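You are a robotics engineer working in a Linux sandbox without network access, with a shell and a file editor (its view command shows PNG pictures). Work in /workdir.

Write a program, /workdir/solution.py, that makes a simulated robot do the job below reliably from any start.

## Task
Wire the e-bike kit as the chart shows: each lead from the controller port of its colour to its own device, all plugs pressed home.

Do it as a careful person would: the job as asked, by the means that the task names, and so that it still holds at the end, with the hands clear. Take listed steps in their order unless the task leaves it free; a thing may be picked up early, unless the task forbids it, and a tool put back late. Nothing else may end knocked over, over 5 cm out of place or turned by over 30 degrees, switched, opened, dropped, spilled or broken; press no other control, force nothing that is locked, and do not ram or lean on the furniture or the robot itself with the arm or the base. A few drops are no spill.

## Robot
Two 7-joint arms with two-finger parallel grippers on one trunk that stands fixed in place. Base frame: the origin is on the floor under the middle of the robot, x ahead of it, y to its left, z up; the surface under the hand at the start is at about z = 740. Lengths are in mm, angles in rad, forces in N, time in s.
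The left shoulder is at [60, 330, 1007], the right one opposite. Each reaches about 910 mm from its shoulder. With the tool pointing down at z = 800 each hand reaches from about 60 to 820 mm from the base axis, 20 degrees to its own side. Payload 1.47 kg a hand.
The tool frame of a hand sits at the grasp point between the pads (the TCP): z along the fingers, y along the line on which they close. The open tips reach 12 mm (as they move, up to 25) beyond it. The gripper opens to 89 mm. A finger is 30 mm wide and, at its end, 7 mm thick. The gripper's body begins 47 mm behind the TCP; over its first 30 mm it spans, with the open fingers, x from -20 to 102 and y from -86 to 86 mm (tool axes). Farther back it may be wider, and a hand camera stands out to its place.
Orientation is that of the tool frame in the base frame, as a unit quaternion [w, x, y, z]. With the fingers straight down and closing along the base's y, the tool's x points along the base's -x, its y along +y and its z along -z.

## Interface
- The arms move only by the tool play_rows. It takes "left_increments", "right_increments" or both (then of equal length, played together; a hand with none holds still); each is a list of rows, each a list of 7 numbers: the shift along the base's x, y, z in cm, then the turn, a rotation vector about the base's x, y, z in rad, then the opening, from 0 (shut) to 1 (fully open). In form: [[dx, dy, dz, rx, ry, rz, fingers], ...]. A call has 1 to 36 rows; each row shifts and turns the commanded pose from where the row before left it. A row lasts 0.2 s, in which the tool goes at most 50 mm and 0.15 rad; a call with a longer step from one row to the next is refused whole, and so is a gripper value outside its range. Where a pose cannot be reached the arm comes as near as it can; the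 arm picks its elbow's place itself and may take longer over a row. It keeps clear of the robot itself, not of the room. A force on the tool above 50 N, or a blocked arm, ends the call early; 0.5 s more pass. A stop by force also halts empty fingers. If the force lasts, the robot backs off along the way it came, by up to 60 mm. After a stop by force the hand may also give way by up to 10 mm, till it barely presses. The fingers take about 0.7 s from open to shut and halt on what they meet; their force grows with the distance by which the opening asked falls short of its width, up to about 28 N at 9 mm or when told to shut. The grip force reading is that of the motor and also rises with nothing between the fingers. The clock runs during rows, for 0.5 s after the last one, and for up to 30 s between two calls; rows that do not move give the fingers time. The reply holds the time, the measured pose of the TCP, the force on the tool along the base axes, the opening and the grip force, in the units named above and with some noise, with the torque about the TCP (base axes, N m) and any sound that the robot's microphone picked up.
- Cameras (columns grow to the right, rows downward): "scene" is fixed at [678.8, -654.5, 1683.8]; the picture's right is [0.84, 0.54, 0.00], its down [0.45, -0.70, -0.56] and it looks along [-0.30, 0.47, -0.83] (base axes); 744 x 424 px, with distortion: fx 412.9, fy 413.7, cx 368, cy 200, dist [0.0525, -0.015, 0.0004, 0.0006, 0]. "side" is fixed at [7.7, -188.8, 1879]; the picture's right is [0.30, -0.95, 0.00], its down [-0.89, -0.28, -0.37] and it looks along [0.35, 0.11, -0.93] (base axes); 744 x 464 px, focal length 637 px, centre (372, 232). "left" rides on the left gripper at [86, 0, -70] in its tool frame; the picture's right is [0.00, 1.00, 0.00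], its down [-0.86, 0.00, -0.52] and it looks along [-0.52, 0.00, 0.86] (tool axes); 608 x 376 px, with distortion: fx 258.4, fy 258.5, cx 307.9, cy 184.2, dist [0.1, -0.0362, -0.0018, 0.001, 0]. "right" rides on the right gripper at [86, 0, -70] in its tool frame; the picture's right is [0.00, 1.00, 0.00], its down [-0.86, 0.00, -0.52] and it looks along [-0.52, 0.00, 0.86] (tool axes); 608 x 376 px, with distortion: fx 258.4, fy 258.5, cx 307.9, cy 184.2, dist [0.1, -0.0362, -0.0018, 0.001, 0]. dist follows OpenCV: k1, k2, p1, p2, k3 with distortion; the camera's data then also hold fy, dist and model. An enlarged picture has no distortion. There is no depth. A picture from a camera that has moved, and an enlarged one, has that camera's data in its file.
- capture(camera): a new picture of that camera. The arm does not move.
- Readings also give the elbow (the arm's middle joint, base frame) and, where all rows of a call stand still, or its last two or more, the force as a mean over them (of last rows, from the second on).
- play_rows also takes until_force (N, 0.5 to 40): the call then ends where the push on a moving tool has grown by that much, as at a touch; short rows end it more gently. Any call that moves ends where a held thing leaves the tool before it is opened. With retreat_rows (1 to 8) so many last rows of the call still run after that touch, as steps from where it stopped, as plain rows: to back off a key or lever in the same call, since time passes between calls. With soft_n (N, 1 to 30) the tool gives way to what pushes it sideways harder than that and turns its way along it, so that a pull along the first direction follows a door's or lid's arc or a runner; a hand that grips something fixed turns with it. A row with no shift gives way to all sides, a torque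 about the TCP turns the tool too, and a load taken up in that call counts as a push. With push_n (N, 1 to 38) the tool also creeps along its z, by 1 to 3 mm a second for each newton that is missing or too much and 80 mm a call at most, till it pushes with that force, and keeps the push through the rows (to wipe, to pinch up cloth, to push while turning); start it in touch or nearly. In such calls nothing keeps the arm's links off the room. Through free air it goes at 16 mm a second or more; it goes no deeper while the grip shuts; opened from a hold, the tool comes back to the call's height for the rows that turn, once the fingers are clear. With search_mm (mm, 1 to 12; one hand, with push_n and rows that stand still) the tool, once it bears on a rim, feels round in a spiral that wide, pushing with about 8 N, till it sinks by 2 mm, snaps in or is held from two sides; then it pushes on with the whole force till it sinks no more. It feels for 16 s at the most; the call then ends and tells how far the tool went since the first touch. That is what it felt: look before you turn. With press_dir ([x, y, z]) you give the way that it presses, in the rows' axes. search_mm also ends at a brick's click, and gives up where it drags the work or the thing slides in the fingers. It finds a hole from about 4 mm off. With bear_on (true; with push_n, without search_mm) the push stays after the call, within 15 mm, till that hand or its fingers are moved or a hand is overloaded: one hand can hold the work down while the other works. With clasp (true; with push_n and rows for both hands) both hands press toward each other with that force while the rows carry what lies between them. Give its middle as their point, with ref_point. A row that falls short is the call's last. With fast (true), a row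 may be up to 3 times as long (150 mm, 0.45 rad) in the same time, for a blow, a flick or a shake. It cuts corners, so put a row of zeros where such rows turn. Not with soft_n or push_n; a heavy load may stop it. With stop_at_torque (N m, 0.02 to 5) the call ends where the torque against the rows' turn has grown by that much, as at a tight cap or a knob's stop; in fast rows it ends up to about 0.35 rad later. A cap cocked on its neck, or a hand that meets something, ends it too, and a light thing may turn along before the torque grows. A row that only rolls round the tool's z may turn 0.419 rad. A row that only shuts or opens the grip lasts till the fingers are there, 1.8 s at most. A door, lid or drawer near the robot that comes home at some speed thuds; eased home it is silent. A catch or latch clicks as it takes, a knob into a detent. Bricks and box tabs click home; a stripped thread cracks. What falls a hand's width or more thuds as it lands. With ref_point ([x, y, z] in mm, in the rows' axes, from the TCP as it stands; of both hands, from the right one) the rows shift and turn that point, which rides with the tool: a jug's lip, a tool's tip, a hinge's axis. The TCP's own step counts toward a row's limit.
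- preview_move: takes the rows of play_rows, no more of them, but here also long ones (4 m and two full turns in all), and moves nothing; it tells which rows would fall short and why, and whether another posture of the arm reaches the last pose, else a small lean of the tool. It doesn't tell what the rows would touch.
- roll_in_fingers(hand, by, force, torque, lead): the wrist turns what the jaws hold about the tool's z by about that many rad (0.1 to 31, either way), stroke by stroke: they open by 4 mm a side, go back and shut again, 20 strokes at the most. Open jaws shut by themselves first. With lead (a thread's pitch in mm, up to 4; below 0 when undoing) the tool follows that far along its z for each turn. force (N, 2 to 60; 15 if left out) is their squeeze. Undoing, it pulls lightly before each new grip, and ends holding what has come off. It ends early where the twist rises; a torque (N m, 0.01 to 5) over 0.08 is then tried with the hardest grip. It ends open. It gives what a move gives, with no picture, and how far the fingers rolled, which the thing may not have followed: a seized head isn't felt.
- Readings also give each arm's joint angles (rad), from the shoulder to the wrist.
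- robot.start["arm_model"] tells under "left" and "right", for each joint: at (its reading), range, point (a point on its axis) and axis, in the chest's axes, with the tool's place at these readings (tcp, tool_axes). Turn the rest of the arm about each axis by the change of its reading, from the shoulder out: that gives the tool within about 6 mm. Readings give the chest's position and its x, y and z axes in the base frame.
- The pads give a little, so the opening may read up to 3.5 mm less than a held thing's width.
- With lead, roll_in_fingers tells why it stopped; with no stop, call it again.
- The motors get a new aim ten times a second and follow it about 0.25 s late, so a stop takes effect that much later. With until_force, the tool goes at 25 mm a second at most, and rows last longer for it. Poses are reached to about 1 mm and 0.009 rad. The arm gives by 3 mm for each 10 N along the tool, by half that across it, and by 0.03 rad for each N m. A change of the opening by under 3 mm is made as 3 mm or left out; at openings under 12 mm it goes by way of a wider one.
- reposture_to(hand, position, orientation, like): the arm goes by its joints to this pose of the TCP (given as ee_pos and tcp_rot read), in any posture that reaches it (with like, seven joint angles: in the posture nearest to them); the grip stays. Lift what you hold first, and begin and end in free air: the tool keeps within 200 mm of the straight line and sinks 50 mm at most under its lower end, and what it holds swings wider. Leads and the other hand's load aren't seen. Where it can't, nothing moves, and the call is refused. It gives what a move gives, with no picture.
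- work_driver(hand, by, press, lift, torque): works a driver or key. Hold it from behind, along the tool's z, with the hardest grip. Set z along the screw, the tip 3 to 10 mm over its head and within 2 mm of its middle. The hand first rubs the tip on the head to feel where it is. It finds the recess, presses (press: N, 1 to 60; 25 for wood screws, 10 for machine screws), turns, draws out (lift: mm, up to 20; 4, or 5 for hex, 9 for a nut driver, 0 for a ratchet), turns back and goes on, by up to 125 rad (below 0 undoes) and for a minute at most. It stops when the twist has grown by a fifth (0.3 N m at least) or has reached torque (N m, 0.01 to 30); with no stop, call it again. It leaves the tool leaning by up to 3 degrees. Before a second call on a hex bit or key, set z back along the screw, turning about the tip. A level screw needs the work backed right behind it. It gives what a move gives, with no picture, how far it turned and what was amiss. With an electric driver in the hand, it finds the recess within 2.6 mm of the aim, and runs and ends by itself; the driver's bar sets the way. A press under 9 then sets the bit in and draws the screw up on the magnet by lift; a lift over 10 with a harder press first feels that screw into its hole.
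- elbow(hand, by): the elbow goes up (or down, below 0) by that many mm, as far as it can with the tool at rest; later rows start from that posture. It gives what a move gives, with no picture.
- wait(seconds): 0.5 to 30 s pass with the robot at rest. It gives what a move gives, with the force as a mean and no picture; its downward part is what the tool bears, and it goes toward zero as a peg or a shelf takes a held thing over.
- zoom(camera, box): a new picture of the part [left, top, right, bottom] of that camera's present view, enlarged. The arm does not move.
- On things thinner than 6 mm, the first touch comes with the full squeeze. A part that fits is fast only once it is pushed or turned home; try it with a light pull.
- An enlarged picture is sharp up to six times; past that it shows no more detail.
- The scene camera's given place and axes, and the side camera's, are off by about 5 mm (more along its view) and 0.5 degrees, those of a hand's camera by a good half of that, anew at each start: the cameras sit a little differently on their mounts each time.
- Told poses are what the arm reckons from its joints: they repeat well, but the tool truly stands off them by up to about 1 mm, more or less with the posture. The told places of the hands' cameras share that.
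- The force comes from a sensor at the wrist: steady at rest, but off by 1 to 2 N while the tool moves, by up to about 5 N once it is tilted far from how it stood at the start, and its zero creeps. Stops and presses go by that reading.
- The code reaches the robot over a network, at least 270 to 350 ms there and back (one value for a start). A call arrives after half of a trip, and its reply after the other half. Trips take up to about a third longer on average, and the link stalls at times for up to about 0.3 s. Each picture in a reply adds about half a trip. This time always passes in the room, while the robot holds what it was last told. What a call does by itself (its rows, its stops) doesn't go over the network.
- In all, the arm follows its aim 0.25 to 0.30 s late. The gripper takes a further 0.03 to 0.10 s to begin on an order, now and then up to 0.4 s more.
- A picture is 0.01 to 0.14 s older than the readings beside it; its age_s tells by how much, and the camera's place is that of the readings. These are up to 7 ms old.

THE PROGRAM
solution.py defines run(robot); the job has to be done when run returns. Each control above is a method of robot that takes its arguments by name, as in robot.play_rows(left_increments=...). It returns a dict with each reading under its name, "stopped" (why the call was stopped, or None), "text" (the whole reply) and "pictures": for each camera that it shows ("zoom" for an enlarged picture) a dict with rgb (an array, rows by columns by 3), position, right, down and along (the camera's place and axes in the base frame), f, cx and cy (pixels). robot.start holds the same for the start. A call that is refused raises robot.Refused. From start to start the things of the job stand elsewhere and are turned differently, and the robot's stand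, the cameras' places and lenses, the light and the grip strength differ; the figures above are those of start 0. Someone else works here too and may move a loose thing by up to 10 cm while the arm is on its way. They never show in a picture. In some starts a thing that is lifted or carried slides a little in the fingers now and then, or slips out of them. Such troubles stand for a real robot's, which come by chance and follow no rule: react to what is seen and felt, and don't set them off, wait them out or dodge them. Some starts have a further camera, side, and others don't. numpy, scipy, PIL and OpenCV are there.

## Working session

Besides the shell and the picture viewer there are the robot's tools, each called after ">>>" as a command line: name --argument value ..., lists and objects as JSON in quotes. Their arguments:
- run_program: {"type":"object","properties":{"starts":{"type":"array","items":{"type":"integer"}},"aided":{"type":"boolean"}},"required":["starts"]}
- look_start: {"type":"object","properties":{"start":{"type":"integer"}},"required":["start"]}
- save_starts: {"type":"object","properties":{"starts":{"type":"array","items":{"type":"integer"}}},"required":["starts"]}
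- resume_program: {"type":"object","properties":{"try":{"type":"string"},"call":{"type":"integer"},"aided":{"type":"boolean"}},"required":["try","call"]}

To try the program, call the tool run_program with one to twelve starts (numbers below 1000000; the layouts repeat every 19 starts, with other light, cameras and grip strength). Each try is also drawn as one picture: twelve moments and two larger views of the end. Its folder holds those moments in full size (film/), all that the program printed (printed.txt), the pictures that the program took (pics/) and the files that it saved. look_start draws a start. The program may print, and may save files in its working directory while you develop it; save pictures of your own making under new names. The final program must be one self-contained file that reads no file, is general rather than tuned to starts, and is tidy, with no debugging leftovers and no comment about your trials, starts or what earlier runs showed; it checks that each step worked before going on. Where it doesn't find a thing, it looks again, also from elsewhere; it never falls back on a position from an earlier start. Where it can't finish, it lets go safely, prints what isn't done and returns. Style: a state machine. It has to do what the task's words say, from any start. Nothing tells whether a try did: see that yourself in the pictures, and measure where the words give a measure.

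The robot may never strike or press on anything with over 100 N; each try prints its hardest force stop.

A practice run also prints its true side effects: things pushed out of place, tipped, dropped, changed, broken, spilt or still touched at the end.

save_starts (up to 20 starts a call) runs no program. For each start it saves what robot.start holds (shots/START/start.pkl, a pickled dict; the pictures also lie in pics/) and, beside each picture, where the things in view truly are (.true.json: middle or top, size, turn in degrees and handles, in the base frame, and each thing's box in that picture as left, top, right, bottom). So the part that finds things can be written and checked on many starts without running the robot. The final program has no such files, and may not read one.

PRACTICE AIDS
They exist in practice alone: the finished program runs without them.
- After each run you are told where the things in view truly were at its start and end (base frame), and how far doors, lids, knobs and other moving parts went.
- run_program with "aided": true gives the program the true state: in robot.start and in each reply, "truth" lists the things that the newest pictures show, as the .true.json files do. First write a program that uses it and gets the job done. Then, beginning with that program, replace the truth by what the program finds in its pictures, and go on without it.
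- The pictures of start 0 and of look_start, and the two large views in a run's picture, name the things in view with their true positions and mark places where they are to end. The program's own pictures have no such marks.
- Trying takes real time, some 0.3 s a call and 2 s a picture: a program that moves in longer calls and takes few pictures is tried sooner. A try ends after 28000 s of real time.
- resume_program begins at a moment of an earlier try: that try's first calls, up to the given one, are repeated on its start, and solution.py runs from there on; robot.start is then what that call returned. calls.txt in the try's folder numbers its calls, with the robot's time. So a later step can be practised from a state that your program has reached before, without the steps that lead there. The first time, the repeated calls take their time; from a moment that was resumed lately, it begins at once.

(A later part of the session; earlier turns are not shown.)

```bash
cd /workdir; cat dev/p6_job.py; cat dev/t_trace.py
```

```text
# ---------------------------------------------------------------- the job
MOST_ROUNDS = 70
CLOSE_LOOK_BOX = [158, 50, 458, 236]
# Where the plug is tried next, aside and above, when its pin has met the face beside the hole.
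PUSH_OFFSETS = [(0.0, 0.0), (0.0, 3.0), (0.0, -3.0), (3.0, 0.0), (-3.0, 0.0), (0.0, 6.0), (0.0, -6.0)]


class State(Enum):
    FIND_BOARD = auto()
    SURVEY = auto()
    LOOK = auto()
    CHOOSE = auto()
    AIM = auto()
    TAKE = auto()
    CARRY = auto()
    PUSH = auto()
    LAY_DOWN = auto()
    LET_GO = auto()
    INSPECT = auto()
    FINISH = auto()
    END = auto()


class Job:
    def __init__(self, robot):
        self.arms = Arms(robot)
        self.board = None
        self.planner = None
        self.grasp = None
        self.held = None  # the middle of the held plug in the tool frame
        self.rounds = 0
        self.fruitless_looks = 0
        self.inspections = 0
        self.unsure = set()

    def run(self):
        state = State.FIND_BOARD
        while state is not State.END:
            try:
                state = getattr(self, state.name.lower())()
            except self.arms.robot.Refused as refusal:
                print(f"Refused in {state.name}: {refusal}")
                state = State.END if state is State.FINISH else State.FINISH

    # ------------------------------------------------------------ getting about
    def park(self, hand):
        y = SIDE[hand] * 480.0
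        if self.board:
            y = np.clip(SIDE[hand] * 540.0, self.board.y - 600.0, self.board.y + 600.0)
        pose = Pose(np.array([330.0, y, TABLE_Z + 260.0]), 0.0)
        return self.arms.miss(hand, pose) < 12.0 or self.arms.travel(hand, pose, WIDE_OPEN)

    def go(self, hand, pose, opening=WIDE_OPEN):
        """Brings an empty hand to a pose over the table, with the other one out of its way."""
        self.park(HANDS[1 - HANDS.index(hand)])
        return self.arms.travel(hand, pose, opening)

    def view_from(self, pose, hand=None):
        """A picture from this pose, with the hand that takes it most easily; None if none gets there."""
        hands = [hand] if hand else sorted(HANDS, key=lambda h: np.linalg.norm(pose.place - self.arms.shoulder[h]))
        for hand in hands:
            if self.arms.strain(hand, pose) <= 1.0 and self.go(hand, pose):
                return self.arms.look(hand)
        return None

    def facing(self, hand, target, out, up):
        """The pose whose camera looks at a place on the kit from the front, as squarely as the wrist allows."""
        middle = self.arms.bearing(hand, target)
        yaw = middle + np.clip(wrap(np.pi - middle), -2.55, 2.55)
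        return Pose(target + (out - CAMERA_PLACE[0]) * heading(yaw) + (up + CAMERA_PLACE[2]) * UP, yaw)

    def lookout(self, u, up, tilt=0.0):
        """The pose whose camera looks back over the table from above the ports' faces."""
        pose = Pose(self.board.point(u, 14.0, up), self.board.yaw, -tilt * heading(self.board.yaw + np.pi / 2))
        return pose.shifted(-pose.axes() @ CAMERA_PLACE)

    # ------------------------------------------------------------ the states
    def find_board(self):
        pictures = self.arms.robot.start["pictures"]
        for camera in sorted(pictures, key=lambda name: name not in HANDS):
            self.board = self.board or find_controller(View(pictures[camera]))
        for x, y in product((550.0, 700.0), (0.0, -300.0, 300.0)):
            if self.board is None:
                hand = "left" if y > 0.0 else "right"
                view = self.view_from(self.facing(hand, np.array([x, y, TABLE_Z]), 290.0, 360.0), hand)
                self.board = view and find_controller(view)
        return State.SURVEY if self.board else State.FINISH

    def survey(self):
        """Measures the ports with each hand's own camera, after finding how that camera sits on its mount."""
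        arms, views = self.arms, {}
        for hand in HANDS:
            fronts = [self.view_from(self.facing(hand, self.board.point(u, 0.0, PORT_HEIGHT), 150.0, 200.0), hand)
                      for u in (0.0, SIDE[hand] * 260.0)]
            pictures = [view.picture for view in fronts if view]
            for u in SIDE[hand] * np.array([250.0, 130.0, 370.0]):
                over_table = Pose(self.board.point(u, 150.0, SAFE_Z - TABLE_Z), self.board.yaw + SIDE[hand] * np.pi / 2)
                view = self.view_from(over_table, hand)
                mount = view and calibrate(pictures + [view.picture])
                if mount is not None:
                    arms.mount[hand] = mount
                    break
            views[hand] = [View(picture, arms.mount[hand]) for picture in pictures]
        self.board = fit_board(views["left"] + views["right"], self.board)
        if self.board is None:
            self.rounds += 1
            return State.FIND_BOARD if self.rounds < 3 else State.FINISH
        self.planner = Planner(arms, {hand: fit_board(views[hand], self.board) or self.board for hand in HANDS})
        return State.LOOK

    def look(self):
        """Finds the loose plugs; looks from more places when one is missing or nothing could be done last time."""
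        planner, maps = self.planner, []
        self.rounds += 1
        if self.rounds > MOST_ROUNDS:
            return State.FINISH
        if len(planner.seated) == len(PORTS) or "pop" in " ".join(self.arms.sounds):
            return State.INSPECT
        for lookouts in ([(280.0, 385.0), (-280.0, 385.0)], [(0.0, 385.0), (430.0, 300.0), (-430.0, 300.0)]):
            for u, up in sorted(lookouts, key=lambda at: np.linalg.norm(self.lookout(*at).place - self.last_place())):
                view = self.view_from(self.lookout(u, up, 0.03))
                if view:
                    maps.append(TableMap(view, self.board, WIDE_OPEN, (u - 400.0, u + 400.0), (-5.0, TABLE_DEPTH)))
            planner.overview, planner.loose = Overview(maps), {}
            for colour in filter(planner.open_ports, COLOURS):
                seated = [self.board.point(PORTS[port], PLUG_FACE, PORT_HEIGHT)
                          for port in {colour, CHART[colour]} & planner.seated]
                planner.loose[colour] = planner.overview.loose_plugs(colour, seated)
            if not self.fruitless_looks and all(len(plugs) == len(planner.open_ports(colour))
                                                for colour, plugs in planner.loose.items()):
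                break
        return State.CHOOSE

    def last_place(self):
        return self.grasp.spot if self.grasp else np.zeros(3)

    def choose(self):
        arms, planner = self.arms, self.planner
        for grasp in planner.next_grasps():
            pose = arms.fitted(grasp.hand, grasp.pose())
            if grasp.port:
                way = planner.carry_way(grasp, pose, (grasp.plug.place - pose.place) @ pose.axes())
            else:
                way = [arms.fitted(grasp.hand, laid) for laid in planner.laying_poses(grasp)[:1]]
            self.park(HANDS[1 - HANDS.index(grasp.hand)])
            if way and arms.reaches(grasp.hand, [pose.at_height(SAFE_Z), pose] + way):
                self.grasp, self.fruitless_looks = grasp, 0
                return State.AIM
        self.fruitless_looks += 1
        return State.LOOK if self.fruitless_looks < 3 else State.INSPECT

    def aim(self):
        """Looks closely from above the grasp and corrects it; the lead may have been moved meanwhile."""
        arms, grasp = self.arms, self.grasp
        if not self.go(grasp.hand, grasp.pose().at_height(SAFE_Z), grasp.opening):
            return self.failed()
        board = self.planner.boards[grasp.hand]
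        u, d, _ = board.local(grasp.spot)
        close = TableMap(arms.look(grasp.hand, CLOSE_LOOK_BOX), board, grasp.opening, (u - 70.0, u + 70.0),
                         (max(d - 70.0, -5.0), d + 70.0), 0.7, grasp.spot[2] - TABLE_Z)
        if grasp.on_cable:
            around = patch(grasp.spot, grasp.yaw, (-6.0, 6.1), (-14.0, 14.1))
            weight = close.own(grasp.plug.colour, around) ** 2
            if weight.sum() < 4.0:
                return self.failed()
            across = heading(grasp.yaw + np.pi / 2)
            grasp = replace(grasp, spot=grasp.spot + across * (weight @ (around - grasp.spot) @ across) / weight.sum())
        else:
            seen = [plug for plug in close.plugs(grasp.plug.colour) if np.linalg.norm(plug.place - grasp.plug.place) < 25.0]
            plug = max(seen, key=lambda p: p.likeness, default=None)
            if plug is None or plug.covered or abs(wrap(plug.yaw - grasp.plug.yaw)) > 0.8:
                return self.failed()
            grasp = grasp.for_plug(plug)
        if self.planner.clearance(grasp.pose(), grasp.opening) < 1.5:
            return self.failed()
        self.grasp = grasp
        return State.TAKE

    def take(self):
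        """Feels for the table with the fingers about the lead, then shuts them."""
        arms, grasp, hand = self.arms, self.grasp, self.grasp.hand
        pose = arms.fitted(hand, grasp.pose())
        if not arms.move(hand, pose.at_height(SAFE_Z)):
            return self.failed()
        if not (arms.move(hand, pose.shifted(18.0 * UP), until_force=6.0) and arms.settle(hand, pose.shifted(18.0 * UP))):
            return self.failed()
        arms.move(hand, pose.shifted(5.0 * UP), step=4.0, until_force=3.0) \
            and arms.move(hand, pose.shifted(-4.0 * UP), step=1.0, until_force=3.0)
        arms.move(hand, arms.pose(hand).shifted(FLOAT * UP))
        raised = lowest_point(arms.pose(hand), grasp.opening) - FLOAT
        if raised > (2.0 if grasp.on_cable else 6.0):
            return self.failed()
        low, high = (1.5, 6.5) if grasp.on_cable else (12.0, 15.6)
        width = arms.grip(hand, 0.0)
        if not grasp.on_cable and high < width < 20.0 and raised < 2.0:
            arms.grip(hand, grasp.opening)
            arms.move(hand, arms.pose(hand).shifted(3.3 * UP))
            width = arms.grip(hand, 0.0)
        if not low < width < high:
            return self.failed()
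        pose = arms.pose(hand)
        self.held = (grasp.plug.place - pose.place) @ pose.axes() * [1.0, 0.0, 1.0]
        return State.CARRY if grasp.port else State.LAY_DOWN

    def holding(self):
        return self.arms.width(self.grasp.hand) > (1.5 if self.grasp.on_cable else 11.0)

    def carry(self):
        arms, grasp = self.arms, self.grasp
        way = self.planner.carry_way(grasp, arms.pose(grasp.hand), self.held)
        arrived = arms.move(grasp.hand, *way, until_force=6.0)
        if not self.holding():
            return State.LET_GO
        return State.PUSH if arrived else State.LAY_DOWN

    def push(self):
        """Pushes the plug straight at its port, a little aside each time that it meets the face."""
        arms, planner, hand, port = self.arms, self.planner, self.grasp.hand, self.grasp.port
        for aside, above in PUSH_OFFSETS:
            before = planner.seat_pose(hand, port, self.held, LINE_UP, aside, above)
            if not (arms.move(hand, before, step=5.0, until_force=8.0) and arms.settle(hand, before)):
                break
            if self.press_home(hand, port, before):
                planner.seated.add(port)
                return State.LET_GO
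            arms.move(hand, before, step=5.0)
            if not self.holding():
                return State.LET_GO
        return State.LAY_DOWN

    def press_home(self, hand, port, before):
        """Presses the held plug on from a pose in line with its port; True if it went home."""
        arms, board = self.arms, self.planner.boards[hand]
        for force in (22.0, 32.0):
            heard = len(arms.sounds)
            arms.move(hand, before.shifted((LINE_UP - PLUG_FACE + 12.0) * heading(board.yaw)), step=1.0, until_force=force)
            if "snap" in " ".join(arms.sounds[heard:]):
                return True
            pose = arms.pose(hand)
            if board.local(pose.place + pose.axes() @ self.held)[1] - PLUG_FACE > 5.5:
                return False
        return False

    def lay_down(self):
        """Lays what the hand holds on a free part of the table."""
        arms, grasp, hand = self.arms, self.grasp, self.grasp.hand
        here = arms.pose(hand)
        lifted = here.at_height(TABLE_Z + TIP_BEYOND_TCP + (40.0 if grasp.on_cable else CARRY_HEIGHT))
        clear = lifted.shifted(-max(0.0, 95.0 - self.board.local(here.place)[1]) * heading(self.board.yaw))
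        if not grasp.on_cable:
            place = np.append((here.place + here.axes() @ self.held)[:2], TABLE_Z + PLUG_RADIUS)
            plug = replace(grasp.plug, place=place, yaw=here.yaw + grasp.plug.yaw - grasp.yaw)
            grasp = replace(grasp, yaw=here.yaw).for_plug(plug)
        for pose in self.planner.laying_poses(grasp):
            pose = arms.fitted(hand, pose)
            way = [lifted, clear, pose.at_height(lifted.place[2])]
            if arms.reaches(hand, way + [pose]) and arms.move(hand, *way, until_force=6.0):
                break
        pose = arms.pose(hand)
        down = pose.shifted((FLOAT + 1.0 - lowest_point(pose, grasp.opening)) * UP)
        if self.planner.clearance(down, grasp.opening) > 1.5:
            arms.move(hand, down, step=4.0, until_force=4.0)
        return State.LET_GO

    def failed(self):
        self.planner.failures.append(self.grasp.spot)
        return State.LET_GO

    def let_go(self):
        arms, hand = self.arms, self.grasp.hand
        arms.grip(hand, max(self.grasp.opening, 22.0))
        if arms.pose(hand).place[2] < SAFE_Z - 5.0:
            arms.move(hand, arms.pose(hand).at_height(SAFE_Z))
        return State.LOOK

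    def inspect(self):
        """Looks at the seated plugs from close above: forgets those that are out, presses those that stand off."""
        planner = self.planner
        self.arms.sounds.clear()
        self.inspections += 1
        gaps = {}
        for middle in (290.0, 0.0, -290.0):
            ports = [port for port in planner.seated if abs(PORTS[port] - middle) < 145.0]
            view = ports and self.view_from(self.lookout(middle, 235.0, 0.15))
            if view:
                strip = TableMap(view, self.board, WIDE_OPEN, (middle - 170.0, middle + 170.0), (-5.0, 110.0), 0.7, PORT_HEIGHT)
                for port in ports:
                    colour = port if port in CHART else next(c for c in CHART if CHART[c] == port)
                    plug = strip.fit_plug(colour, self.board.point(PORTS[port], PLUG_FACE, PORT_HEIGHT), self.board.yaw)
                    u, d, _ = self.board.local(plug.place)
                    gaps[port] = (plug.likeness, u - PORTS[port], d - PLUG_FACE, plug.yaw)
        self.gaps = gaps
        return State.FINISH if len(planner.seated) == len(PORTS) or self.fruitless_looks >= 3 else State.LOOK

    def finish(self):
        for hand in HANDS:
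            self.park(hand)
        seated = self.planner.seated if self.planner else set()
        missing = [port for port in PORTS if port not in seated]
        print("Not plugged in: " + ", ".join(missing) if missing else "All seven leads are wired.")
        return State.END


def run(robot):
    Job(robot).run()
# ---- development tracing only
import pickle as _pk, traceback as _tb
CAP=1400
_LOG=open('trace.txt','w'); _SNAP=[]
def _log(*a): print(*a,file=_LOG,flush=True)
np.set_printoptions(precision=1,suppress=True,linewidth=200)
def _loc(j,p): return '(%.0f,%.0f,%.1f)'%tuple(j.board.local(p)) if j.board else str(p)
class _Proxy:
    def __init__(s,r): s._r=r; s.start=r.start; s.Refused=r.Refused; s.n=0; s.job=None
    def __getattr__(s,k):
        f=getattr(s._r,k)
        def g(**kw):
            s.n+=1; r=f(**kw)
            if r.get('clock',0)>CAP: raise RuntimeError('sim time cap')
            if k=='play_rows':
                h='left' if 'left_increments' in kw else 'right'; rows=kw[h+'_increments']
                _log('     #%d t%.0f %s n%d uf=%s -> %s F%s w%.1f j7 %.2f %s %s'%(s.n,r['clock'],h[0],len(rows),kw.get('until_force'),_loc(s.job,np.array(r[h+'_ee_pos'])),r[h+'_contact_force'],r[h+'_grip_width'],r[h+'_joint angles'][6],'HEARD %s'%r['heard'] if r.get('heard') else '',('STOP '+r['stopped'][:70]) if r['stopped'] else ''))
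            elif k=='preview_move':
                if 'every row' not in r['text']: _log('     #%d preview'%s.n,r['text'][:200].replace('\n',' '))
            else: _log('     #%d %s %s'%(s.n,k,kw.get('camera')))
            return r
        return g
def _wrap(name):
    f=getattr(Job,name)
    def g(j):
        _log('== %s #%d'%(name.upper(),j.arms.robot.n)); r=f(j); P=j.planner
        if name=='survey' and P: _log('   boards',P.boards,j.arms.mount)
        if name=='look' and r is State.CHOOSE:
            _log('   loose',' '.join('%s%s/%.0f/%.2f%s'%(p.colour[0],_loc(j,p.place)[:-5]+')',np.degrees(p.yaw),p.likeness,'C'*bool(p.covered)) for ps in P.loose.values() for p in ps))
            _SNAP.append(dict(n=j.arms.robot.n,views=[(m.view.picture,np.concatenate([m.view.mount]),m.us[0],m.us[-1]) for m in P.overview.maps],seated=set(P.seated),loose=[(p.colour,p.place,p.yaw,p.likeness,p.covered) for ps in P.loose.values() for p in ps],failures=list(P.failures)))
        if name in('choose','aim') and r in(State.AIM,State.TAKE):
            G=j.grasp; _log('   GRASP %s %s port=%s cable=%.0f spot=%s yaw=%.0f open=%.0f roll=%.2f pitch=%.2f like=%.2f'%(G.hand,G.plug.colour,G.port,G.on_cable,_loc(j,G.spot),np.degrees(G.yaw),G.opening,G.roll,G.pitch,G.plug.likeness))
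            if name=='choose': _SNAP[-1]['spot']=G.spot
        if name=='take' and r is not State.LET_GO: _log('   held',j.held)
        if name=='inspect': _log('   gaps',{k:np.round(v,2).tolist() if v is not None else None for k,v in getattr(j,'gaps',{}).items()})
        if (name,r.name) in (('aim','LET_GO'),('take','LET_GO'),('carry','LET_GO'),('carry','LAY_DOWN'),('push','LAY_DOWN'),('choose','LOOK'),('choose','INSPECT')): _log('   TROUBLE',name,'->',r.name)
        return r
    setattr(Job,name,g)
for _s in State:
    if _s is not State.END: _wrap(_s.name.lower())
_vi=View.__init__
def _vinit(s,picture,mount=(0.,)*6): _vi(s,picture,mount); s.mount=np.array(mount)
View.__init__=_vinit
def run(robot):
    p=_Proxy(robot); j=Job(p); p.job=j
    try: j.run()
    except Exception: _log(_tb.format_exc()); print(_tb.format_exc()[-600:])
    for s in _SNAP:
        s['views']=[({k:(cv2.imencode('.png',v)[1] if k=='rgb' else v) for k,v in p.items()},m,a,b) for p,m,a,b in s['views']]
    if j.planner: _pk.dump(dict(snaps=_SNAP,board=(j.board.x,j.board.y,j.board.yaw),boards={h:(b.x,b.y,b.yaw) for h,b in j.planner.boards.items()},mount=j.arms.mount),open('snap.pkl','wb'))
```

```bash
cd /workdir; cat dev/p3_board.py dev/p4_leads.py; cat dev/show.py dev/viz.py dev/build.py
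```

```text
# ---------------------------------------------------------------- seeing the board
def colour_shares(rgb, ground):
    """For each lead colour, how much of each pixel it fills, given how the bare table looks there."""
    ratio = rgb / np.maximum(ground, 8.0)
    balanced = ratio * TABLE_RGB
    total = balanced.sum(-1, keepdims=True)
    tint = (balanced - total * TABLE_RGB / TABLE_RGB.sum()) / (total + 25.0)
    tints = LEAD_RGB / LEAD_RGB.sum(1, keepdims=True) - TABLE_RGB / TABLE_RGB.sum()
    lengths = np.linalg.norm(tints, axis=1)
    along = tint @ (tints / lengths[:, None]).T
    white = COLOURS.index("white")
    along[..., white] = -1.0
    best = along.max(-1, keepdims=True)
    shares = np.where(along == best, np.clip(along / lengths / 0.75, 0.0, 1.0), 0.0)
    pale = np.clip((ratio[..., 2] - 1.1) / 0.5, 0.0, 1.0) * np.clip((ratio.min(-1) - 0.85) / 0.15, 0.0, 1.0)
    shares[..., white] = pale
    return shares.astype(np.float32)


@dataclass(frozen=True)
class Board:
    """The kit's frame: u to the left along the row of ports, d out from their faces, h up from the table."""
    x: float
    y: float
    yaw: float

    def point(self, u, d, h):
        u, d, h = (np.asarray(v, float)[..., None] for v in (u, d, h))
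        return [self.x, self.y, TABLE_Z] + u * heading(self.yaw + np.pi / 2) - d * heading(self.yaw) + h * UP

    def local(self, points):
        offset = np.asarray(points) - [self.x, self.y, TABLE_Z]
        return offset @ heading(self.yaw + np.pi / 2), -offset @ heading(self.yaw), offset[..., 2]

    def port(self, name):
        return self.point(PORTS[name], 0.0, PORT_HEIGHT)


def find_controller(view):
    """Roughly where the board is, from the row of coloured ports; None if the picture does not show it."""
    cell = 2.0
    xs, ys = np.arange(300.0, 850.0, cell), np.arange(-800.0, 800.0, cell)
    points = np.stack(np.broadcast_arrays(xs[:, None], ys, TABLE_Z + PORT_HEIGHT), -1)
    rgb, seen = sample(view.rgb, view.project(points)), view.shows(points)
    warm = seen & (rgb[..., 0] > 1.15 * rgb[..., 2]) & (rgb[..., 2] > 40.0)
    if warm.sum() < 1000:
        return None
    shares = cv2.blur(colour_shares(rgb, np.median(rgb[warm], axis=0)), (7, 3))
    best, found = 0.3, None
    for yaw in np.radians(np.arange(-20.0, 20.1, 2.0)):
        fits = [ndimage.shift(shares[..., i], -PORTS[colour] * heading(yaw + np.pi / 2)[:2] / cell, order=0)
                for i, colour in enumerate(COLOURS) if colour != "white"]
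        score = (np.min(fits, 0) + np.mean(fits, 0)) / 2 * (np.min(fits, 0) > 0.15)
        i, j = np.unravel_index(np.argmax(cv2.blur(score, (3, 3))), score.shape)
        if score[i, j] > best:
            best, found = score[i, j], Board(xs[i], ys[j], yaw)
    return found


def find_port(view, board, name, reach):
    """The pixel of a port's middle, sought within reach of where the board puts it; None if it is not clear."""
    cell, half = 0.5, 15.0
    span = np.arange(-half - reach, half + reach + cell, cell)
    points = board.point(PORTS[name] + span[None, :], 0.0, PORT_HEIGHT + span[:, None])
    if not view.shows(points).all() or view.behind_fingers(board.port(name), WIDE_OPEN):
        return None
    patch = sample(view.rgb, view.project(points))
    radius = np.hypot(*np.meshgrid(*[np.arange(-half, half + cell, cell)] * 2))
    if name in COLOURS:
        ring, around, outer = LEAD_RGB[COLOURS.index(name)], 0.75 * np.float32([235, 232, 225]), 12.5
    else:
        ring, around, outer = np.full(3, 170.0), np.full(3, 45.0), 10.0
    template = np.select([radius[..., None] < 3.2, radius[..., None] < outer], [np.full(3, 30.0), ring], around)
    template = cv2.GaussianBlur(template.astype(np.float32), (0, 0), 1.5)
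    match = cv2.matchTemplate(patch, template, cv2.TM_CCOEFF_NORMED)
    row, column = np.unravel_index(np.argmax(match), match.shape)
    if match[row, column] < 0.65 or min(row, column) == 0 or max(row, column) == len(match) - 1:
        return None
    offset = [(at + (line[0] - line[2]) / (2 * (line[0] - 2 * line[1] + line[2]))) * cell - reach
              for at, line in ((column, match[row, column - 1:column + 2]), (row, match[row - 1:row + 2, column]))]
    return view.project(board.point(PORTS[name] + offset[0], 0.0, PORT_HEIGHT + offset[1]))


def fit_board(views, board):
    """The board that best explains the ports in these views; None if they show too few of them."""
    for reach in (16.0, 5.0):
        sightings = [(view, name, find_port(view, board, name, reach)) for view in views for name in PORTS]
        sightings = [s for s in sightings if s[2] is not None]
        if len({name for _, name, _ in sightings}) < 5:
            return None

        def misfit(trial):
            return np.concatenate([view.project(Board(*trial).port(name)) - pixel for view, name, pixel in sightings])

        board = Board(*optimize.least_squares(misfit, [board.x, board.y, board.yaw], loss="soft_l1",
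                                              x_scale=[1.0, 1.0, 0.003]).x)
    return board


# ---------------------------------------------------------------- seeing the leads
CLEAR_LIKENESS = 0.72
CABLE_STEP = 6.0


@dataclass
class Plug:
    colour: str
    place: np.ndarray
    yaw: float
    likeness: float
    covered: bool = False


def plug_outline(along, across, slant, softness):
    """How much of the lead's colour a plug puts at these places of a level plane through its axis, and where that
    tells nothing because of the pin.  slant is how far the line of sight moves, along and across, per mm of height."""
    height = np.linspace(-PLUG_RADIUS, PLUG_RADIUS, 11)[:, None]
    a, off_axis = along - slant[0] * height, np.hypot(across - slant[1] * height, height)
    depth = np.minimum(np.interp(a, *PLUG_PROFILE) - off_axis, PLUG_FACE - a).max(0)
    pin = np.minimum(PIN_RADIUS + 1.0 - off_axis, PIN_LENGTH / 2 + 1.5 - np.abs(a - PLUG_FACE - PIN_LENGTH / 2)).max(0)
    return np.clip(0.5 + depth / softness, 0.0, 1.0), pin > 0.0


class TableMap:
    """Part of the table as one picture shows it, laid out in the board's frame and split into the leads' colours."""

    def __init__(self, view, board, opening, u_range, d_range, cell=1.0, height=PLUG_RADIUS):
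        self.view, self.board, self.cell, self.height = view, board, cell, height
        self.us, self.ds = np.arange(*u_range, cell), np.arange(*d_range, cell)
        self.points = board.point(self.us[None, :], self.ds[:, None], height)
        self.seen = view.shows(self.points) & ~view.behind_fingers(self.points, opening)
        self.seen &= self.ds[:, None] < TABLE_DEPTH
        self.rgb = sample(view.rgb, view.project(self.points))
        self.shares = colour_shares(self.rgb, self.bare_table()) * self.seen[..., None]
        on_plate = (self.ds[:, None] < PLATE_OUT + 4.0) & (np.abs(self.us) < PLATE_END + 12.0)
        orange = self.shares[..., COLOURS.index("orange")]
        orange[on_plate] = np.clip((orange[on_plate] - 0.7) / 0.3, 0.0, 1.0)

    def bare_table(self):
        """The table's colour at each place, with its shadows and without the leads."""
        table = self.seen & (self.ds[:, None] > PLATE_OUT + 4.0)
        if not table.any():
            return TABLE_RGB
        usual = np.median(self.rgb[table], axis=0)
        ratio = self.rgb / np.maximum(usual, 8.0)
        table &= (np.ptp(ratio, axis=-1) < 0.25 * ratio.mean(-1)) & (ratio.mean(-1) > 0.3)
        if not table.any():
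            return usual
        stride = max(1, round(2.0 / self.cell))
        nearest = ndimage.distance_transform_edt(~table[::stride, ::stride], return_distances=False,
                                                 return_indices=True)
        filled = self.rgb[::stride, ::stride][tuple(nearest)].astype(np.uint8)
        return cv2.resize(cv2.medianBlur(filled, 25), self.rgb.shape[1::-1]).astype(np.float32)

    def pixels(self, points):
        u, d, _ = self.board.local(points)
        return np.stack([u - self.us[0], d - self.ds[0]], -1) / self.cell

    def sees(self, points):
        return sample(self.seen.view(np.uint8), self.pixels(points)) > 0

    def behind(self, point):
        """Where something above the map's level shows in the map."""
        ray = point - self.view.place
        return self.view.place + ray * (TABLE_Z + self.height - self.view.place[2]) / ray[2]

    def own(self, colour, points):
        return sample(self.shares, self.pixels(points))[..., COLOURS.index(colour)]

    def others(self, colour, points):
        shares = sample(self.shares, self.pixels(points))
        return np.delete(shares, COLOURS.index(colour), axis=-1).max(-1)

    def fit_plug(self, colour, place, yaw):
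        """The plug that best fits the picture near a guess."""
        near = self.seen & (np.linalg.norm(self.points - place, axis=-1) < 36.0)
        offsets, shares = self.points[near] - place, self.shares[near]
        close = np.abs(offsets @ heading(yaw + np.pi / 2)) < 17.0
        offsets, shares = offsets[close], shares[close]
        if len(offsets) < 100:
            return Plug(colour, place, yaw, 0.0)
        own = np.clip((shares[:, COLOURS.index(colour)] - 0.15) / 0.7, 0.0, 1.0)
        foreign = np.delete(shares, COLOURS.index(colour), axis=1).max(1) > 0.5
        sight = self.view.place - place
        softness = 1.0 + 1.5 * np.linalg.norm(sight) / self.view.focal[0]

        def compare(trial):
            axes = np.array([heading(trial[2]), heading(trial[2] + np.pi / 2)])
            along, across = axes @ (offsets - [trial[0], trial[1], 0.0]).T
            model, pin = plug_outline(along, across, axes @ sight / sight[2], softness)
            weight = np.where(pin, 0.3, 1.0) * np.clip((30.0 + along) / 6.0, 0.4, 1.0)
            return model, np.where(foreign, 0.4, weight) * (own - model), along

        trial = optimize.least_squares(lambda t: compare(t + 50.0)[1], np.array([0.0, 0.0, yaw]) - 50.0,
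                                       diff_step=[4e-3, 4e-3, 4e-4], x_scale=[1.0, 1.0, 0.08], max_nfev=12).x + 50.0
        model, misfit, along = compare(trial)
        area = model.sum() * self.cell ** 2
        likeness = (1.0 - np.sum(misfit ** 2) / max(model.sum(), 1.0)) * min(1.0, area / 380.0)
        hidden = np.sum((model > 0.9) & foreign & (along > -PLUG_TAIL)) * self.cell ** 2
        return Plug(colour, place + [trial[0], trial[1], 0.0], float(wrap(trial[2])), likeness, hidden > 12.0)

    def axis_at(self, colour, place):
        """The heading, either way, along which the lead runs here."""
        yaws = np.linspace(0.0, np.pi, 18, endpoint=False)
        bar = np.stack(np.meshgrid(np.arange(-16.0, 16.1, 2.0), [-3.0, 0.0, 3.0]), -1).reshape(-1, 2)
        filled = [self.own(colour, place + bar @ [heading(a), heading(a + np.pi / 2)]).sum() for a in yaws]
        return yaws[np.argmax(filled)]

    def plugs(self, colour):
        """Everything here that clearly looks like a plug of this colour."""
        own = self.shares[..., COLOURS.index(colour)]
        thick = cv2.GaussianBlur(own, (0, 0), 4.5 / self.cell)
        thick[cv2.blur(own, (round(40.0 / self.cell),) * 2) > 0.6] = 0.0
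        found = []
        for _ in range(6):
            at = np.unravel_index(np.argmax(thick), thick.shape)
            if thick[at] < 0.5:
                break
            place = self.points[at]
            thick[np.linalg.norm(self.points - place, axis=-1) < 24.0] = 0.0
            axis = self.axis_at(colour, place)
            found.append(max((self.fit_plug(colour, place - 2.0 * heading(a), a) for a in (axis, axis + np.pi)),
                             key=lambda plug: plug.likeness))
        return [plug for plug in found if plug.likeness > CLEAR_LIKENESS]

    def loose_ends(self, colour):
        """Places where a cable of this colour stops in plain view, each taken for a plug that cannot be made out."""
        untraced = cv2.GaussianBlur(self.shares[..., COLOURS.index(colour)], (0, 0), 2.0 / self.cell)
        found = []
        for _ in range(4):
            at = np.unravel_index(np.argmax(untraced), untraced.shape)
            if untraced[at] < 0.3:
                break
            seed, axis = self.points[at], self.axis_at(colour, self.points[at])
            halves = [[(seed, course + np.pi)] + list(filter(None, follow_cable(self, colour, seed, course, 420.0)))
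                      for course in (axis, axis + np.pi)]
            for place, _ in halves[0] + halves[1]:
                cv2.circle(untraced, tuple(int(v) for v in self.pixels(place)), round(14.0 / self.cell), 0.0, -1)
            for place, back in (half[-1] for half in halves if len(halves[0] + halves[1]) > 12):
                if self.sees(place - 25.0 * heading(back)):
                    guess = place + 10.0 * heading(back)
                    likeness = self.fit_plug(colour, guess, back + np.pi).likeness
                    found.append(Plug(colour, guess, float(wrap(back + np.pi)), likeness, covered=True))
        return found


def follow_cable(sight, colour, place, course, length):
    """Steps along a cable from a place and a first course: (place, heading back), or None where it is hidden."""
    bends = np.radians(np.arange(-37.5, 38.0, 7.5))
    ahead = np.array([4.0, 7.0, 10.0, 13.0, 16.0])
    trail, courses, lost = [], [course] * 3, 0
    while len(trail) * CABLE_STEP < length and lost <= 3:
        rays = place + ahead[None, :, None] * np.array([heading(course + b) for b in bends])[:, None]
        fit = np.maximum(sight.own(colour, rays), 0.3 * sight.others(colour, rays)).mean(1) - 0.2 * bends ** 2
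        course += bends[np.argmax(fit)]
        if abs(course - courses[-3]) > 1.65:
            return trail[:-1]
        courses.append(course)
        place = place + CABLE_STEP * heading(course)
        section = place + np.arange(-4.0, 4.1)[:, None] * heading(course + np.pi / 2)
        weight = sight.own(colour, section) ** 2
        lost = 0 if weight.max() > 0.08 else lost + 1
        if not lost:
            place = weight @ section / weight.sum()
        trail.append(None if lost else (place, course + np.pi))
    return trail


class Overview:
    """The whole working area, from maps that each answer for the part nearest to their camera."""

    def __init__(self, maps):
        self.maps = maps

    def read(self, values, points):
        best, result = np.inf, 0.0
        for part in self.maps:
            distance = np.where(part.sees(points), np.linalg.norm(points - part.view.place, axis=-1), np.inf)
            result, best = np.where(distance < best, values(part), result), np.minimum(distance, best)
        return result

    def own(self, colour, points):
        return self.read(lambda part: part.own(colour, points), points)

    def others(self, colour, points):
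        return self.read(lambda part: part.others(colour, points), points)

    def loose_plugs(self, colour, seated):
        """The plugs of a lead that lie on the table, given the places of those that sit in their ports."""
        found = []
        for search, apart in ((TableMap.plugs, 15.0), (TableMap.loose_ends, 45.0)):
            if len(found) + len(seated) == 2:
                break
            rated = [(plug.likeness - np.linalg.norm(plug.place - part.view.place) / 3000.0, plug)
                     for part in self.maps for plug in search(part, colour)
                     if all(np.linalg.norm(plug.place - part.behind(place)) > apart for place in seated)]
            for _, plug in sorted(rated, key=lambda pair: -pair[0]):
                if len(found) + len(seated) < 2 and all(np.linalg.norm(plug.place - p.place) > apart for p in found):
                    found.append(plug)
        return found
import sys,pickle; sys.path.insert(0,'/workdir/dev')
from lib import *
from viz import draw
from mont import mont
def load(run):
    D=pickle.load(open(f'/workdir/runs/{run}/snap.pkl','rb')); D['B']=Board(*D['board']); return D
def maps_of(D,s):
    return [TableMap(View({**p,'rgb':cv2.imdecode(p['rgb'],1)},m),D['B'],WIDE_OPEN,(a,b+1),(-5,TABLE_DEPTH)) for p,m,a,b in s['views']]
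if __name__=='__main__':
    D=load(sys.argv[1]); sel=[int(a) for a in sys.argv[2:]] or range(len(D['snaps'])); ims=[]
    sc=0.62 if len(sel)>4 else 1.2
    for i in sel:
        s=D['snaps'][i]; im=draw(maps_of(D,s),[Plug(*p) for p in s['loose']],D['B'],u=(-600,600),d=(-5,300),scale=sc,marks=[s['spot']] if 'spot' in s else [])
        cv2.putText(im,'%d #%d'%(i,s['n']),(3,im.shape[0]-5),0,.5,(0,255,255),1); ims.append(im)
    mont(ims,'/tmp/m.png',2 if len(sel)>4 else 1)
import cv2,numpy as np
from lib import *
def draw(maps,plugs,board,u=(-640,640),d=(-10,320),scale=1.0,marks=(),raw=True):
    us=np.arange(u[1],u[0],-1/scale); ds=np.arange(d[0],d[1],1/scale)
    P=board.point(us[None,:],ds[:,None],7.)
    O=Overview(maps)
    ch=[]
    for c in range(3):
        if raw: ch.append(O.read(lambda m:sample(np.ascontiguousarray(m.rgb[...,c]),m.pixels(P)),P))
        else: ch.append(O.read(lambda m:sample((m.shares@LEAD_RGB[:,c]).astype(np.float32),m.pixels(P)),P))
    im=np.clip(np.stack(ch[::-1],-1),0,255).astype(np.uint8).copy()
    def px(p):
        a,b,_=board.local(p); return (int(round((u[1]-a)*scale)),int(round((b-d[0])*scale)))
    for p in plugs:
        h,n=heading(p.yaw),heading(p.yaw+np.pi/2)
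        pts=[p.place+a*h+b*n for a,b in((23,0),(14,10),(-22,10),(-22,-10),(14,-10))]
        cv2.polylines(im,[np.array([px(q) for q in pts])],True,(0,0,0) if not p.covered else (255,0,255),1,cv2.LINE_AA)
        x,y=px(p.place); cv2.putText(im,'%s%d'%(p.colour[0],p.likeness*100),(x-12,y-13),0,.38,(255,255,0),1)
        for c in follow_cable(O,p.colour,p.place-PLUG_TAIL*heading(p.yaw),p.yaw+np.pi,120):
            if c is not None: cv2.circle(im,px(c[0]),1,(0,0,0),-1)
    for m in marks: cv2.drawMarker(im,px(m),(255,255,255),cv2.MARKER_CROSS,14,1)
    return im
import sys,glob
parts=sorted(glob.glob('/workdir/dev/p[0-9]_*.py'))
src=''.join(open(p).read() for p in parts)
open('/workdir/dev/lib.py','w').write(src)
for t in sys.argv[1:]: src+='\n\n'+open(t).read()
open('/workdir/solution.py','w').write(src)
print(len(src.splitlines()),'lines')
```

```bash
cd /workdir; ls runs | tail; sed -n 1,110p runs/011_start9/trace.txt | cut -c1-200
```

```text
005_start0
006_start0
007_start0
009_start0
010_start0
010_start11
010_start17
010_start5
011_start9
012_start9
== FIND_BOARD #0
== SURVEY #0
     #1 t6 r n25 uf=None -> (-601,151,260.9) F[0.0, 0.0, 0.1] w88.8 j7 -0.55  
     #2 t8 l n5 uf=None -> (-2,64,165.8) F[0.2, -0.1, 0.0] w88.8 j7 -2.46  
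     #3 t9 l n1 uf=None -> (-2,64,165.9) F[0.3, 0.0, 0.0] w88.8 j7 -2.46  
     #4 capture left
     #5 t12 l n6 uf=None -> (226,53,165.9) F[0.6, -0.2, 0.4] w88.8 j7 -2.03  
     #6 t13 l n1 uf=None -> (225,54,166.0) F[0.2, 0.0, 0.3] w88.8 j7 -2.03  
     #7 capture left
     #8 t20 l n32 uf=None -> (251,148,150.2) F[0.4, -0.2, 0.1] w88.8 j7 1.72  
     #9 t22 l n1 uf=None -> (251,148,150.3) F[0.2, -0.2, -0.2] w88.8 j7 1.72  
     #10 capture left
     #11 t26 l n13 uf=None -> (475,150,259.2) F[0.2, 0.6, 0.1] w88.8 j7 -0.17  
     #12 t32 r n25 uf=None -> (-0,64,166.1) F[0.0, 0.0, -0.1] w88.8 j7 -2.26  
     #13 t33 r n1 uf=None -> (-1,64,166.1) F[-0.1, 0.1, 0.1] w88.8 j7 -2.26  
     #14 capture right
     #15 t36 r n6 uf=None -> (-241,60,166.1) F[-0.1, -0.1, 0.2] w88.8 j7 -2.46  
     #16 t38 r n1 uf=None -> (-242,60,166.0) F[0.1, 0.2, 0.0] w88.8 j7 -2.47  
     #17 capture right
     #18 t46 r n35 uf=None -> (-249,152,149.2) F[-0.2, 0.0, 0.4] w88.8 j7 1.71  
     #19 t47 r n1 uf=None -> (-249,152,148.8) F[0.0, -0.1, 0.0] w88.8 j7 1.71  
     #20 capture right
   boards {'left': Board(x=np.float64(483.79341171749377), y=np.float64(70.15218496398812), yaw=np.float64(-0.0024689261425320827)), 'right': Board(x=np.float64(482.1013417582356), y=np.float64(69.443
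== LOOK #20
     #21 t52 r n13 uf=None -> (-281,98,312.1) F[0.0, -0.1, 0.1] w88.8 j7 0.25  
     #22 t53 r n1 uf=None -> (-281,98,312.1) F[-0.2, -0.2, 0.1] w88.8 j7 0.26  
     #23 capture right
     #24 t57 r n8 uf=None -> (-600,151,260.5) F[0.2, -0.3, 0.0] w88.8 j7 -0.46  
     #25 t59 l n5 uf=None -> (281,98,312.5) F[0.0, -0.3, 0.3] w88.8 j7 0.21  
     #26 t61 l n1 uf=None -> (280,98,312.1) F[0.1, -0.2, 0.2] w88.8 j7 0.22  
     #27 capture left
   loose r(137,192)/-102/0.98 r(492,128)/81/0.97 w(330,65)/88/0.93 w(-32,87)/-96/0.94 g(-458,77)/-88/0.99 g(-99,93)/94/0.96 o(-100,131)/91/0.97 o(-458,133)/-92/0.96 p(-354,220)/-90/0.96 p(8,238)/92/0.
== CHOOSE #27
     #28 t66 l n5 uf=None -> (469,155,260.8) F[0.4, 0.1, 0.1] w88.8 j7 -0.17  
   GRASP right blue port=blue cable=0 spot=(-70,175,7.0) yaw=91 open=26 roll=0.00 pitch=0.00 like=0.95
== AIM #29
     #30 t71 r n13 uf=None -> (-72,175,150.7) F[-0.2, 0.0, 0.1] w25.5 j7 -0.69  
     #31 t73 r n1 uf=None -> (-71,175,149.5) F[0.1, -0.1, 0.3] w25.5 j7 -0.68  
     #32 zoom right
   GRASP right blue port=blue cable=0 spot=(-69,178,7.0) yaw=89 open=26 roll=0.00 pitch=0.00 like=0.99
== TAKE #32
     #33 t74 r n1 uf=None -> (-70,177,150.6) F[0.2, -0.1, 0.1] w25.5 j7 -0.65  
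     #34 t80 r n3 uf=6.0 -> (-69,178,44.5) F[0.1, -0.1, 0.4] w25.5 j7 -0.56  
     #35 t81 r n1 uf=None -> (-69,178,44.5) F[0.0, 0.0, 0.2] w25.5 j7 -0.56  
     #36 t82 r n1 uf=None -> (-69,177,43.5) F[-0.3, 0.2, 0.2] w25.5 j7 -0.54  
     #37 t83 r n1 uf=None -> (-69,177,43.6) F[-0.1, 0.0, 0.3] w25.5 j7 -0.54  
     #38 t84 r n1 uf=None -> (-69,178,44.5) F[-0.2, -0.1, 0.4] w25.5 j7 -0.54  
     #39 t85 r n1 uf=None -> (-69,178,44.5) F[-0.1, -0.3, 0.3] w25.5 j7 -0.54  
     #40 t86 r n1 uf=None -> (-70,177,44.6) F[0.0, 0.1, 0.2] w25.5 j7 -0.56  
     #41 t88 r n4 uf=3.0 -> (-70,178,31.3) F[-0.1, 0.3, 0.0] w25.5 j7 -0.52  
     #42 t90 r n10 uf=3.0 -> (-68,178,25.2) F[0.0, -0.2, 0.3] w25.5 j7 -0.51  STOP stopped in row 9 (right hand): the force on the tool changed by as muc
     #43 t92 r n1 uf=None -> (-68,178,25.2) F[0.0, -0.1, 0.2] w25.5 j7 -0.51  
     #44 t93 r n1 uf=None -> (-68,178,26.0) F[0.1, 0.1, 0.3] w14.3 j7 -0.51  
   held [ 3.9 -0.  19. ]
== CARRY #44
     #45 t104 r n19 uf=6.0 -> (-109,36,54.4) F[-0.2, 0.2, 0.3] w14.0 j7 0.71  
== PUSH #45
     #46 t105 r n1 uf=8.0 -> (-108,35,55.9) F[0.2, 0.1, 0.1] w14.0 j7 0.69  
     #47 t106 r n1 uf=None -> (-109,36,55.6) F[-0.3, 0.1, 0.0] w14.0 j7 0.69  
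     #48 t107 r n1 uf=None -> (-109,35,54.4) F[0.2, 0.0, 0.2] w14.0 j7 0.71  
     #49 t108 r n1 uf=None -> (-109,35,54.7) F[0.1, 0.0, 0.1] w14.0 j7 0.71  
     #50 t110 r n1 uf=None -> (-109,36,54.3) F[0.0, 0.1, -0.1] w14.0 j7 0.71  
     #51 t110 r n1 uf=None -> (-109,36,54.4) F[0.2, 0.0, 0.1] w14.0 j7 0.71  
     #52 t112 r n1 uf=None -> (-108,36,55.6) F[0.1, 0.1, -0.1] w14.0 j7 0.70  
     #53 t118 r n30 uf=22.0 -> (-108,15,54.2) F[-18.0, -3.4, 6.2] w14.0 j7 0.68 HEARD snap 
== LET_GO #53
     #54 t120 r n1 uf=None -> (-108,15,54.2) F[-0.2, -0.1, 0.2] w26.0 j7 0.68  
     #55 t122 r n3 uf=None -> (-108,6,150.9) F[0.3, -0.2, -0.4] w26.0 j7 0.64  
== LOOK #55
     #56 t124 r n6 uf=None -> (-280,99,312.6) F[-0.1, 0.2, 0.0] w88.8 j7 0.36  
     #57 t125 r n1 uf=None -> (-280,98,312.6) F[0.2, 0.2, 0.1] w88.8 j7 0.36  
     #58 capture right
     #59 t128 r n8 uf=None -> (-601,151,259.9) F[0.1, 0.3, -0.1] w88.8 j7 -0.34  
     #60 t131 l n5 uf=None -> (281,99,312.4) F[0.7, 0.1, 0.2] w88.8 j7 0.21  
     #61 t132 l n1 uf=None -> (282,99,311.7) F[0.3, 0.2, 0.3] w88.8 j7 0.21  
     #62 capture left
   loose r(138,192)/-103/0.98 r(492,128)/81/0.97 w(330,65)/88/0.94 w(-32,87)/-95/0.94 g(-458,78)/-89/0.99 g(-99,93)/94/0.96 o(-101,131)/91/0.97 o(-458,133)/-92/0.96 p(-354,220)/-89/0.97 p(8,238)/93/0.
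== CHOOSE #62
     #63 t137 l n5 uf=None -> (468,155,260.6) F[0.1, 0.2, 0.3] w88.8 j7 -0.16  
   GRASP right blue port=pedal sensor cable=0 spot=(-389,187,7.0) yaw=-99 open=26 roll=0.00 pitch=0.00 like=0.99
== AIM #64
     #65 t141 r n14 uf=None -> (-389,187,148.6) F[-0.5, 0.0, 0.1] w26.3 j7 1.65  
     #66 t142 r n1 uf=None -> (-389,187,148.9) F[-0.2, 0.2, 0.2] w26.3 j7 1.64  
     #67 zoom right
   GRASP right blue port=pedal sensor cable=0 spot=(-392,190,7.0) yaw=-98 open=26 roll=0.00 pitch=0.00 like=0.99
== TAKE #67
     #68 t144 r n1 uf=None -> (-392,190,150.1) F[0.1, 0.1, 0.0] w26.3 j7 1.62  
     #69 t149 r n3 uf=6.0 -> (-391,190,45.1) F[0.2, 0.2, 0.0] w26.3 j7 1.61  
     #70 t150 r n1 uf=None -> (-392,190,44.9) F[0.0, -0.1, 0.0] w26.3 j7 1.61  
     #71 t151 r n1 uf=None -> (-392,190,43.6) F[0.0, 0.1, 0.0] w26.3 j7 1.62  
     #72 t152 r n1 uf=None -> (-392,190,43.7) F[-0.2, 0.1, -0.1] w26.3 j7 1.62  
     #73 t153 r n1 uf=None -> (-392,190,44.1) F[0.2, -0.2, 0.0] w26.3 j7 1.61  
     #74 t154 r n1 uf=None -> (-392,190,44.6) F[-0.1, 0.0, 0.2] w26.3 j7 1.61  
     #75 t156 r n4 uf=3.0 -> (-392,190,31.0) F[-0.2, 0.0, 0.0] w26.3 j7 1.62  
     #76 t158 r n9 uf=3.0 -> (-392,190,25.1) F[-0.3, -0.1, 0.2] w26.3 j7 1.62  STOP stopped in row 8 (right hand): the force on the tool changed by as muc
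     #77 t159 r n1 uf=None -> (-392,190,26.4) F[-0.2, 0.0, 0.2] w26.3 j7 1.62  
     #78 t161 r n1 uf=None -> (-392,190,26.3) F[-0.1, 0.0, 0.1] w14.0 j7 1.62  
   held [ 4.9  0.  19.3]
== CARRY #78
     #79 t171 r n20 uf=6.0 -> (-405,35,54.8) F[-0.1, 0.1, -0.1] w14.0 j7 -0.02  
== PUSH #79
     #80 t172 r n1 uf=8.0 -> (-405,35,55.1) F[-0.3, 0.1, 0.2] w14.0 j7 -0.02  
     #81 t173 r n1 uf=None -> (-405,35,54.9) F[-0.1, 0.4, 0.0] w14.0 j7 -0.02  
     #82 t174 r n1 uf=None -> (-406,34,55.7) F[0.0, 0.4, 0.0] w14.0 j7 -0.02  
     #83 t175 r n1 uf=None -> (-406,34,55.6) F[0.0, 0.2, -0.2] w14.0 j7 -0.03  
     #84 t176 r n1 uf=None -> (-406,35,55.7) F[-0.3, 0.4, -0.1] w14.0 j7 -0.03  
     #85 t178 r n1 uf=None -> (-406,36,55.6) F[-0.1, 0.3, -0.4] w14.0 j7 -0.03  
     #86 t178 r n1 uf=None -> (-406,36,55.6) F[-0.2, 0.4, -0.1] w14.0 j7 -0.02  
     #87 t185 r n30 uf=22.0 -> (-405,14,54.4) F[-19.2, 1.9, 8.8] w14.0 j7 -0.03 HEARD snap 
== LET_GO #87
```

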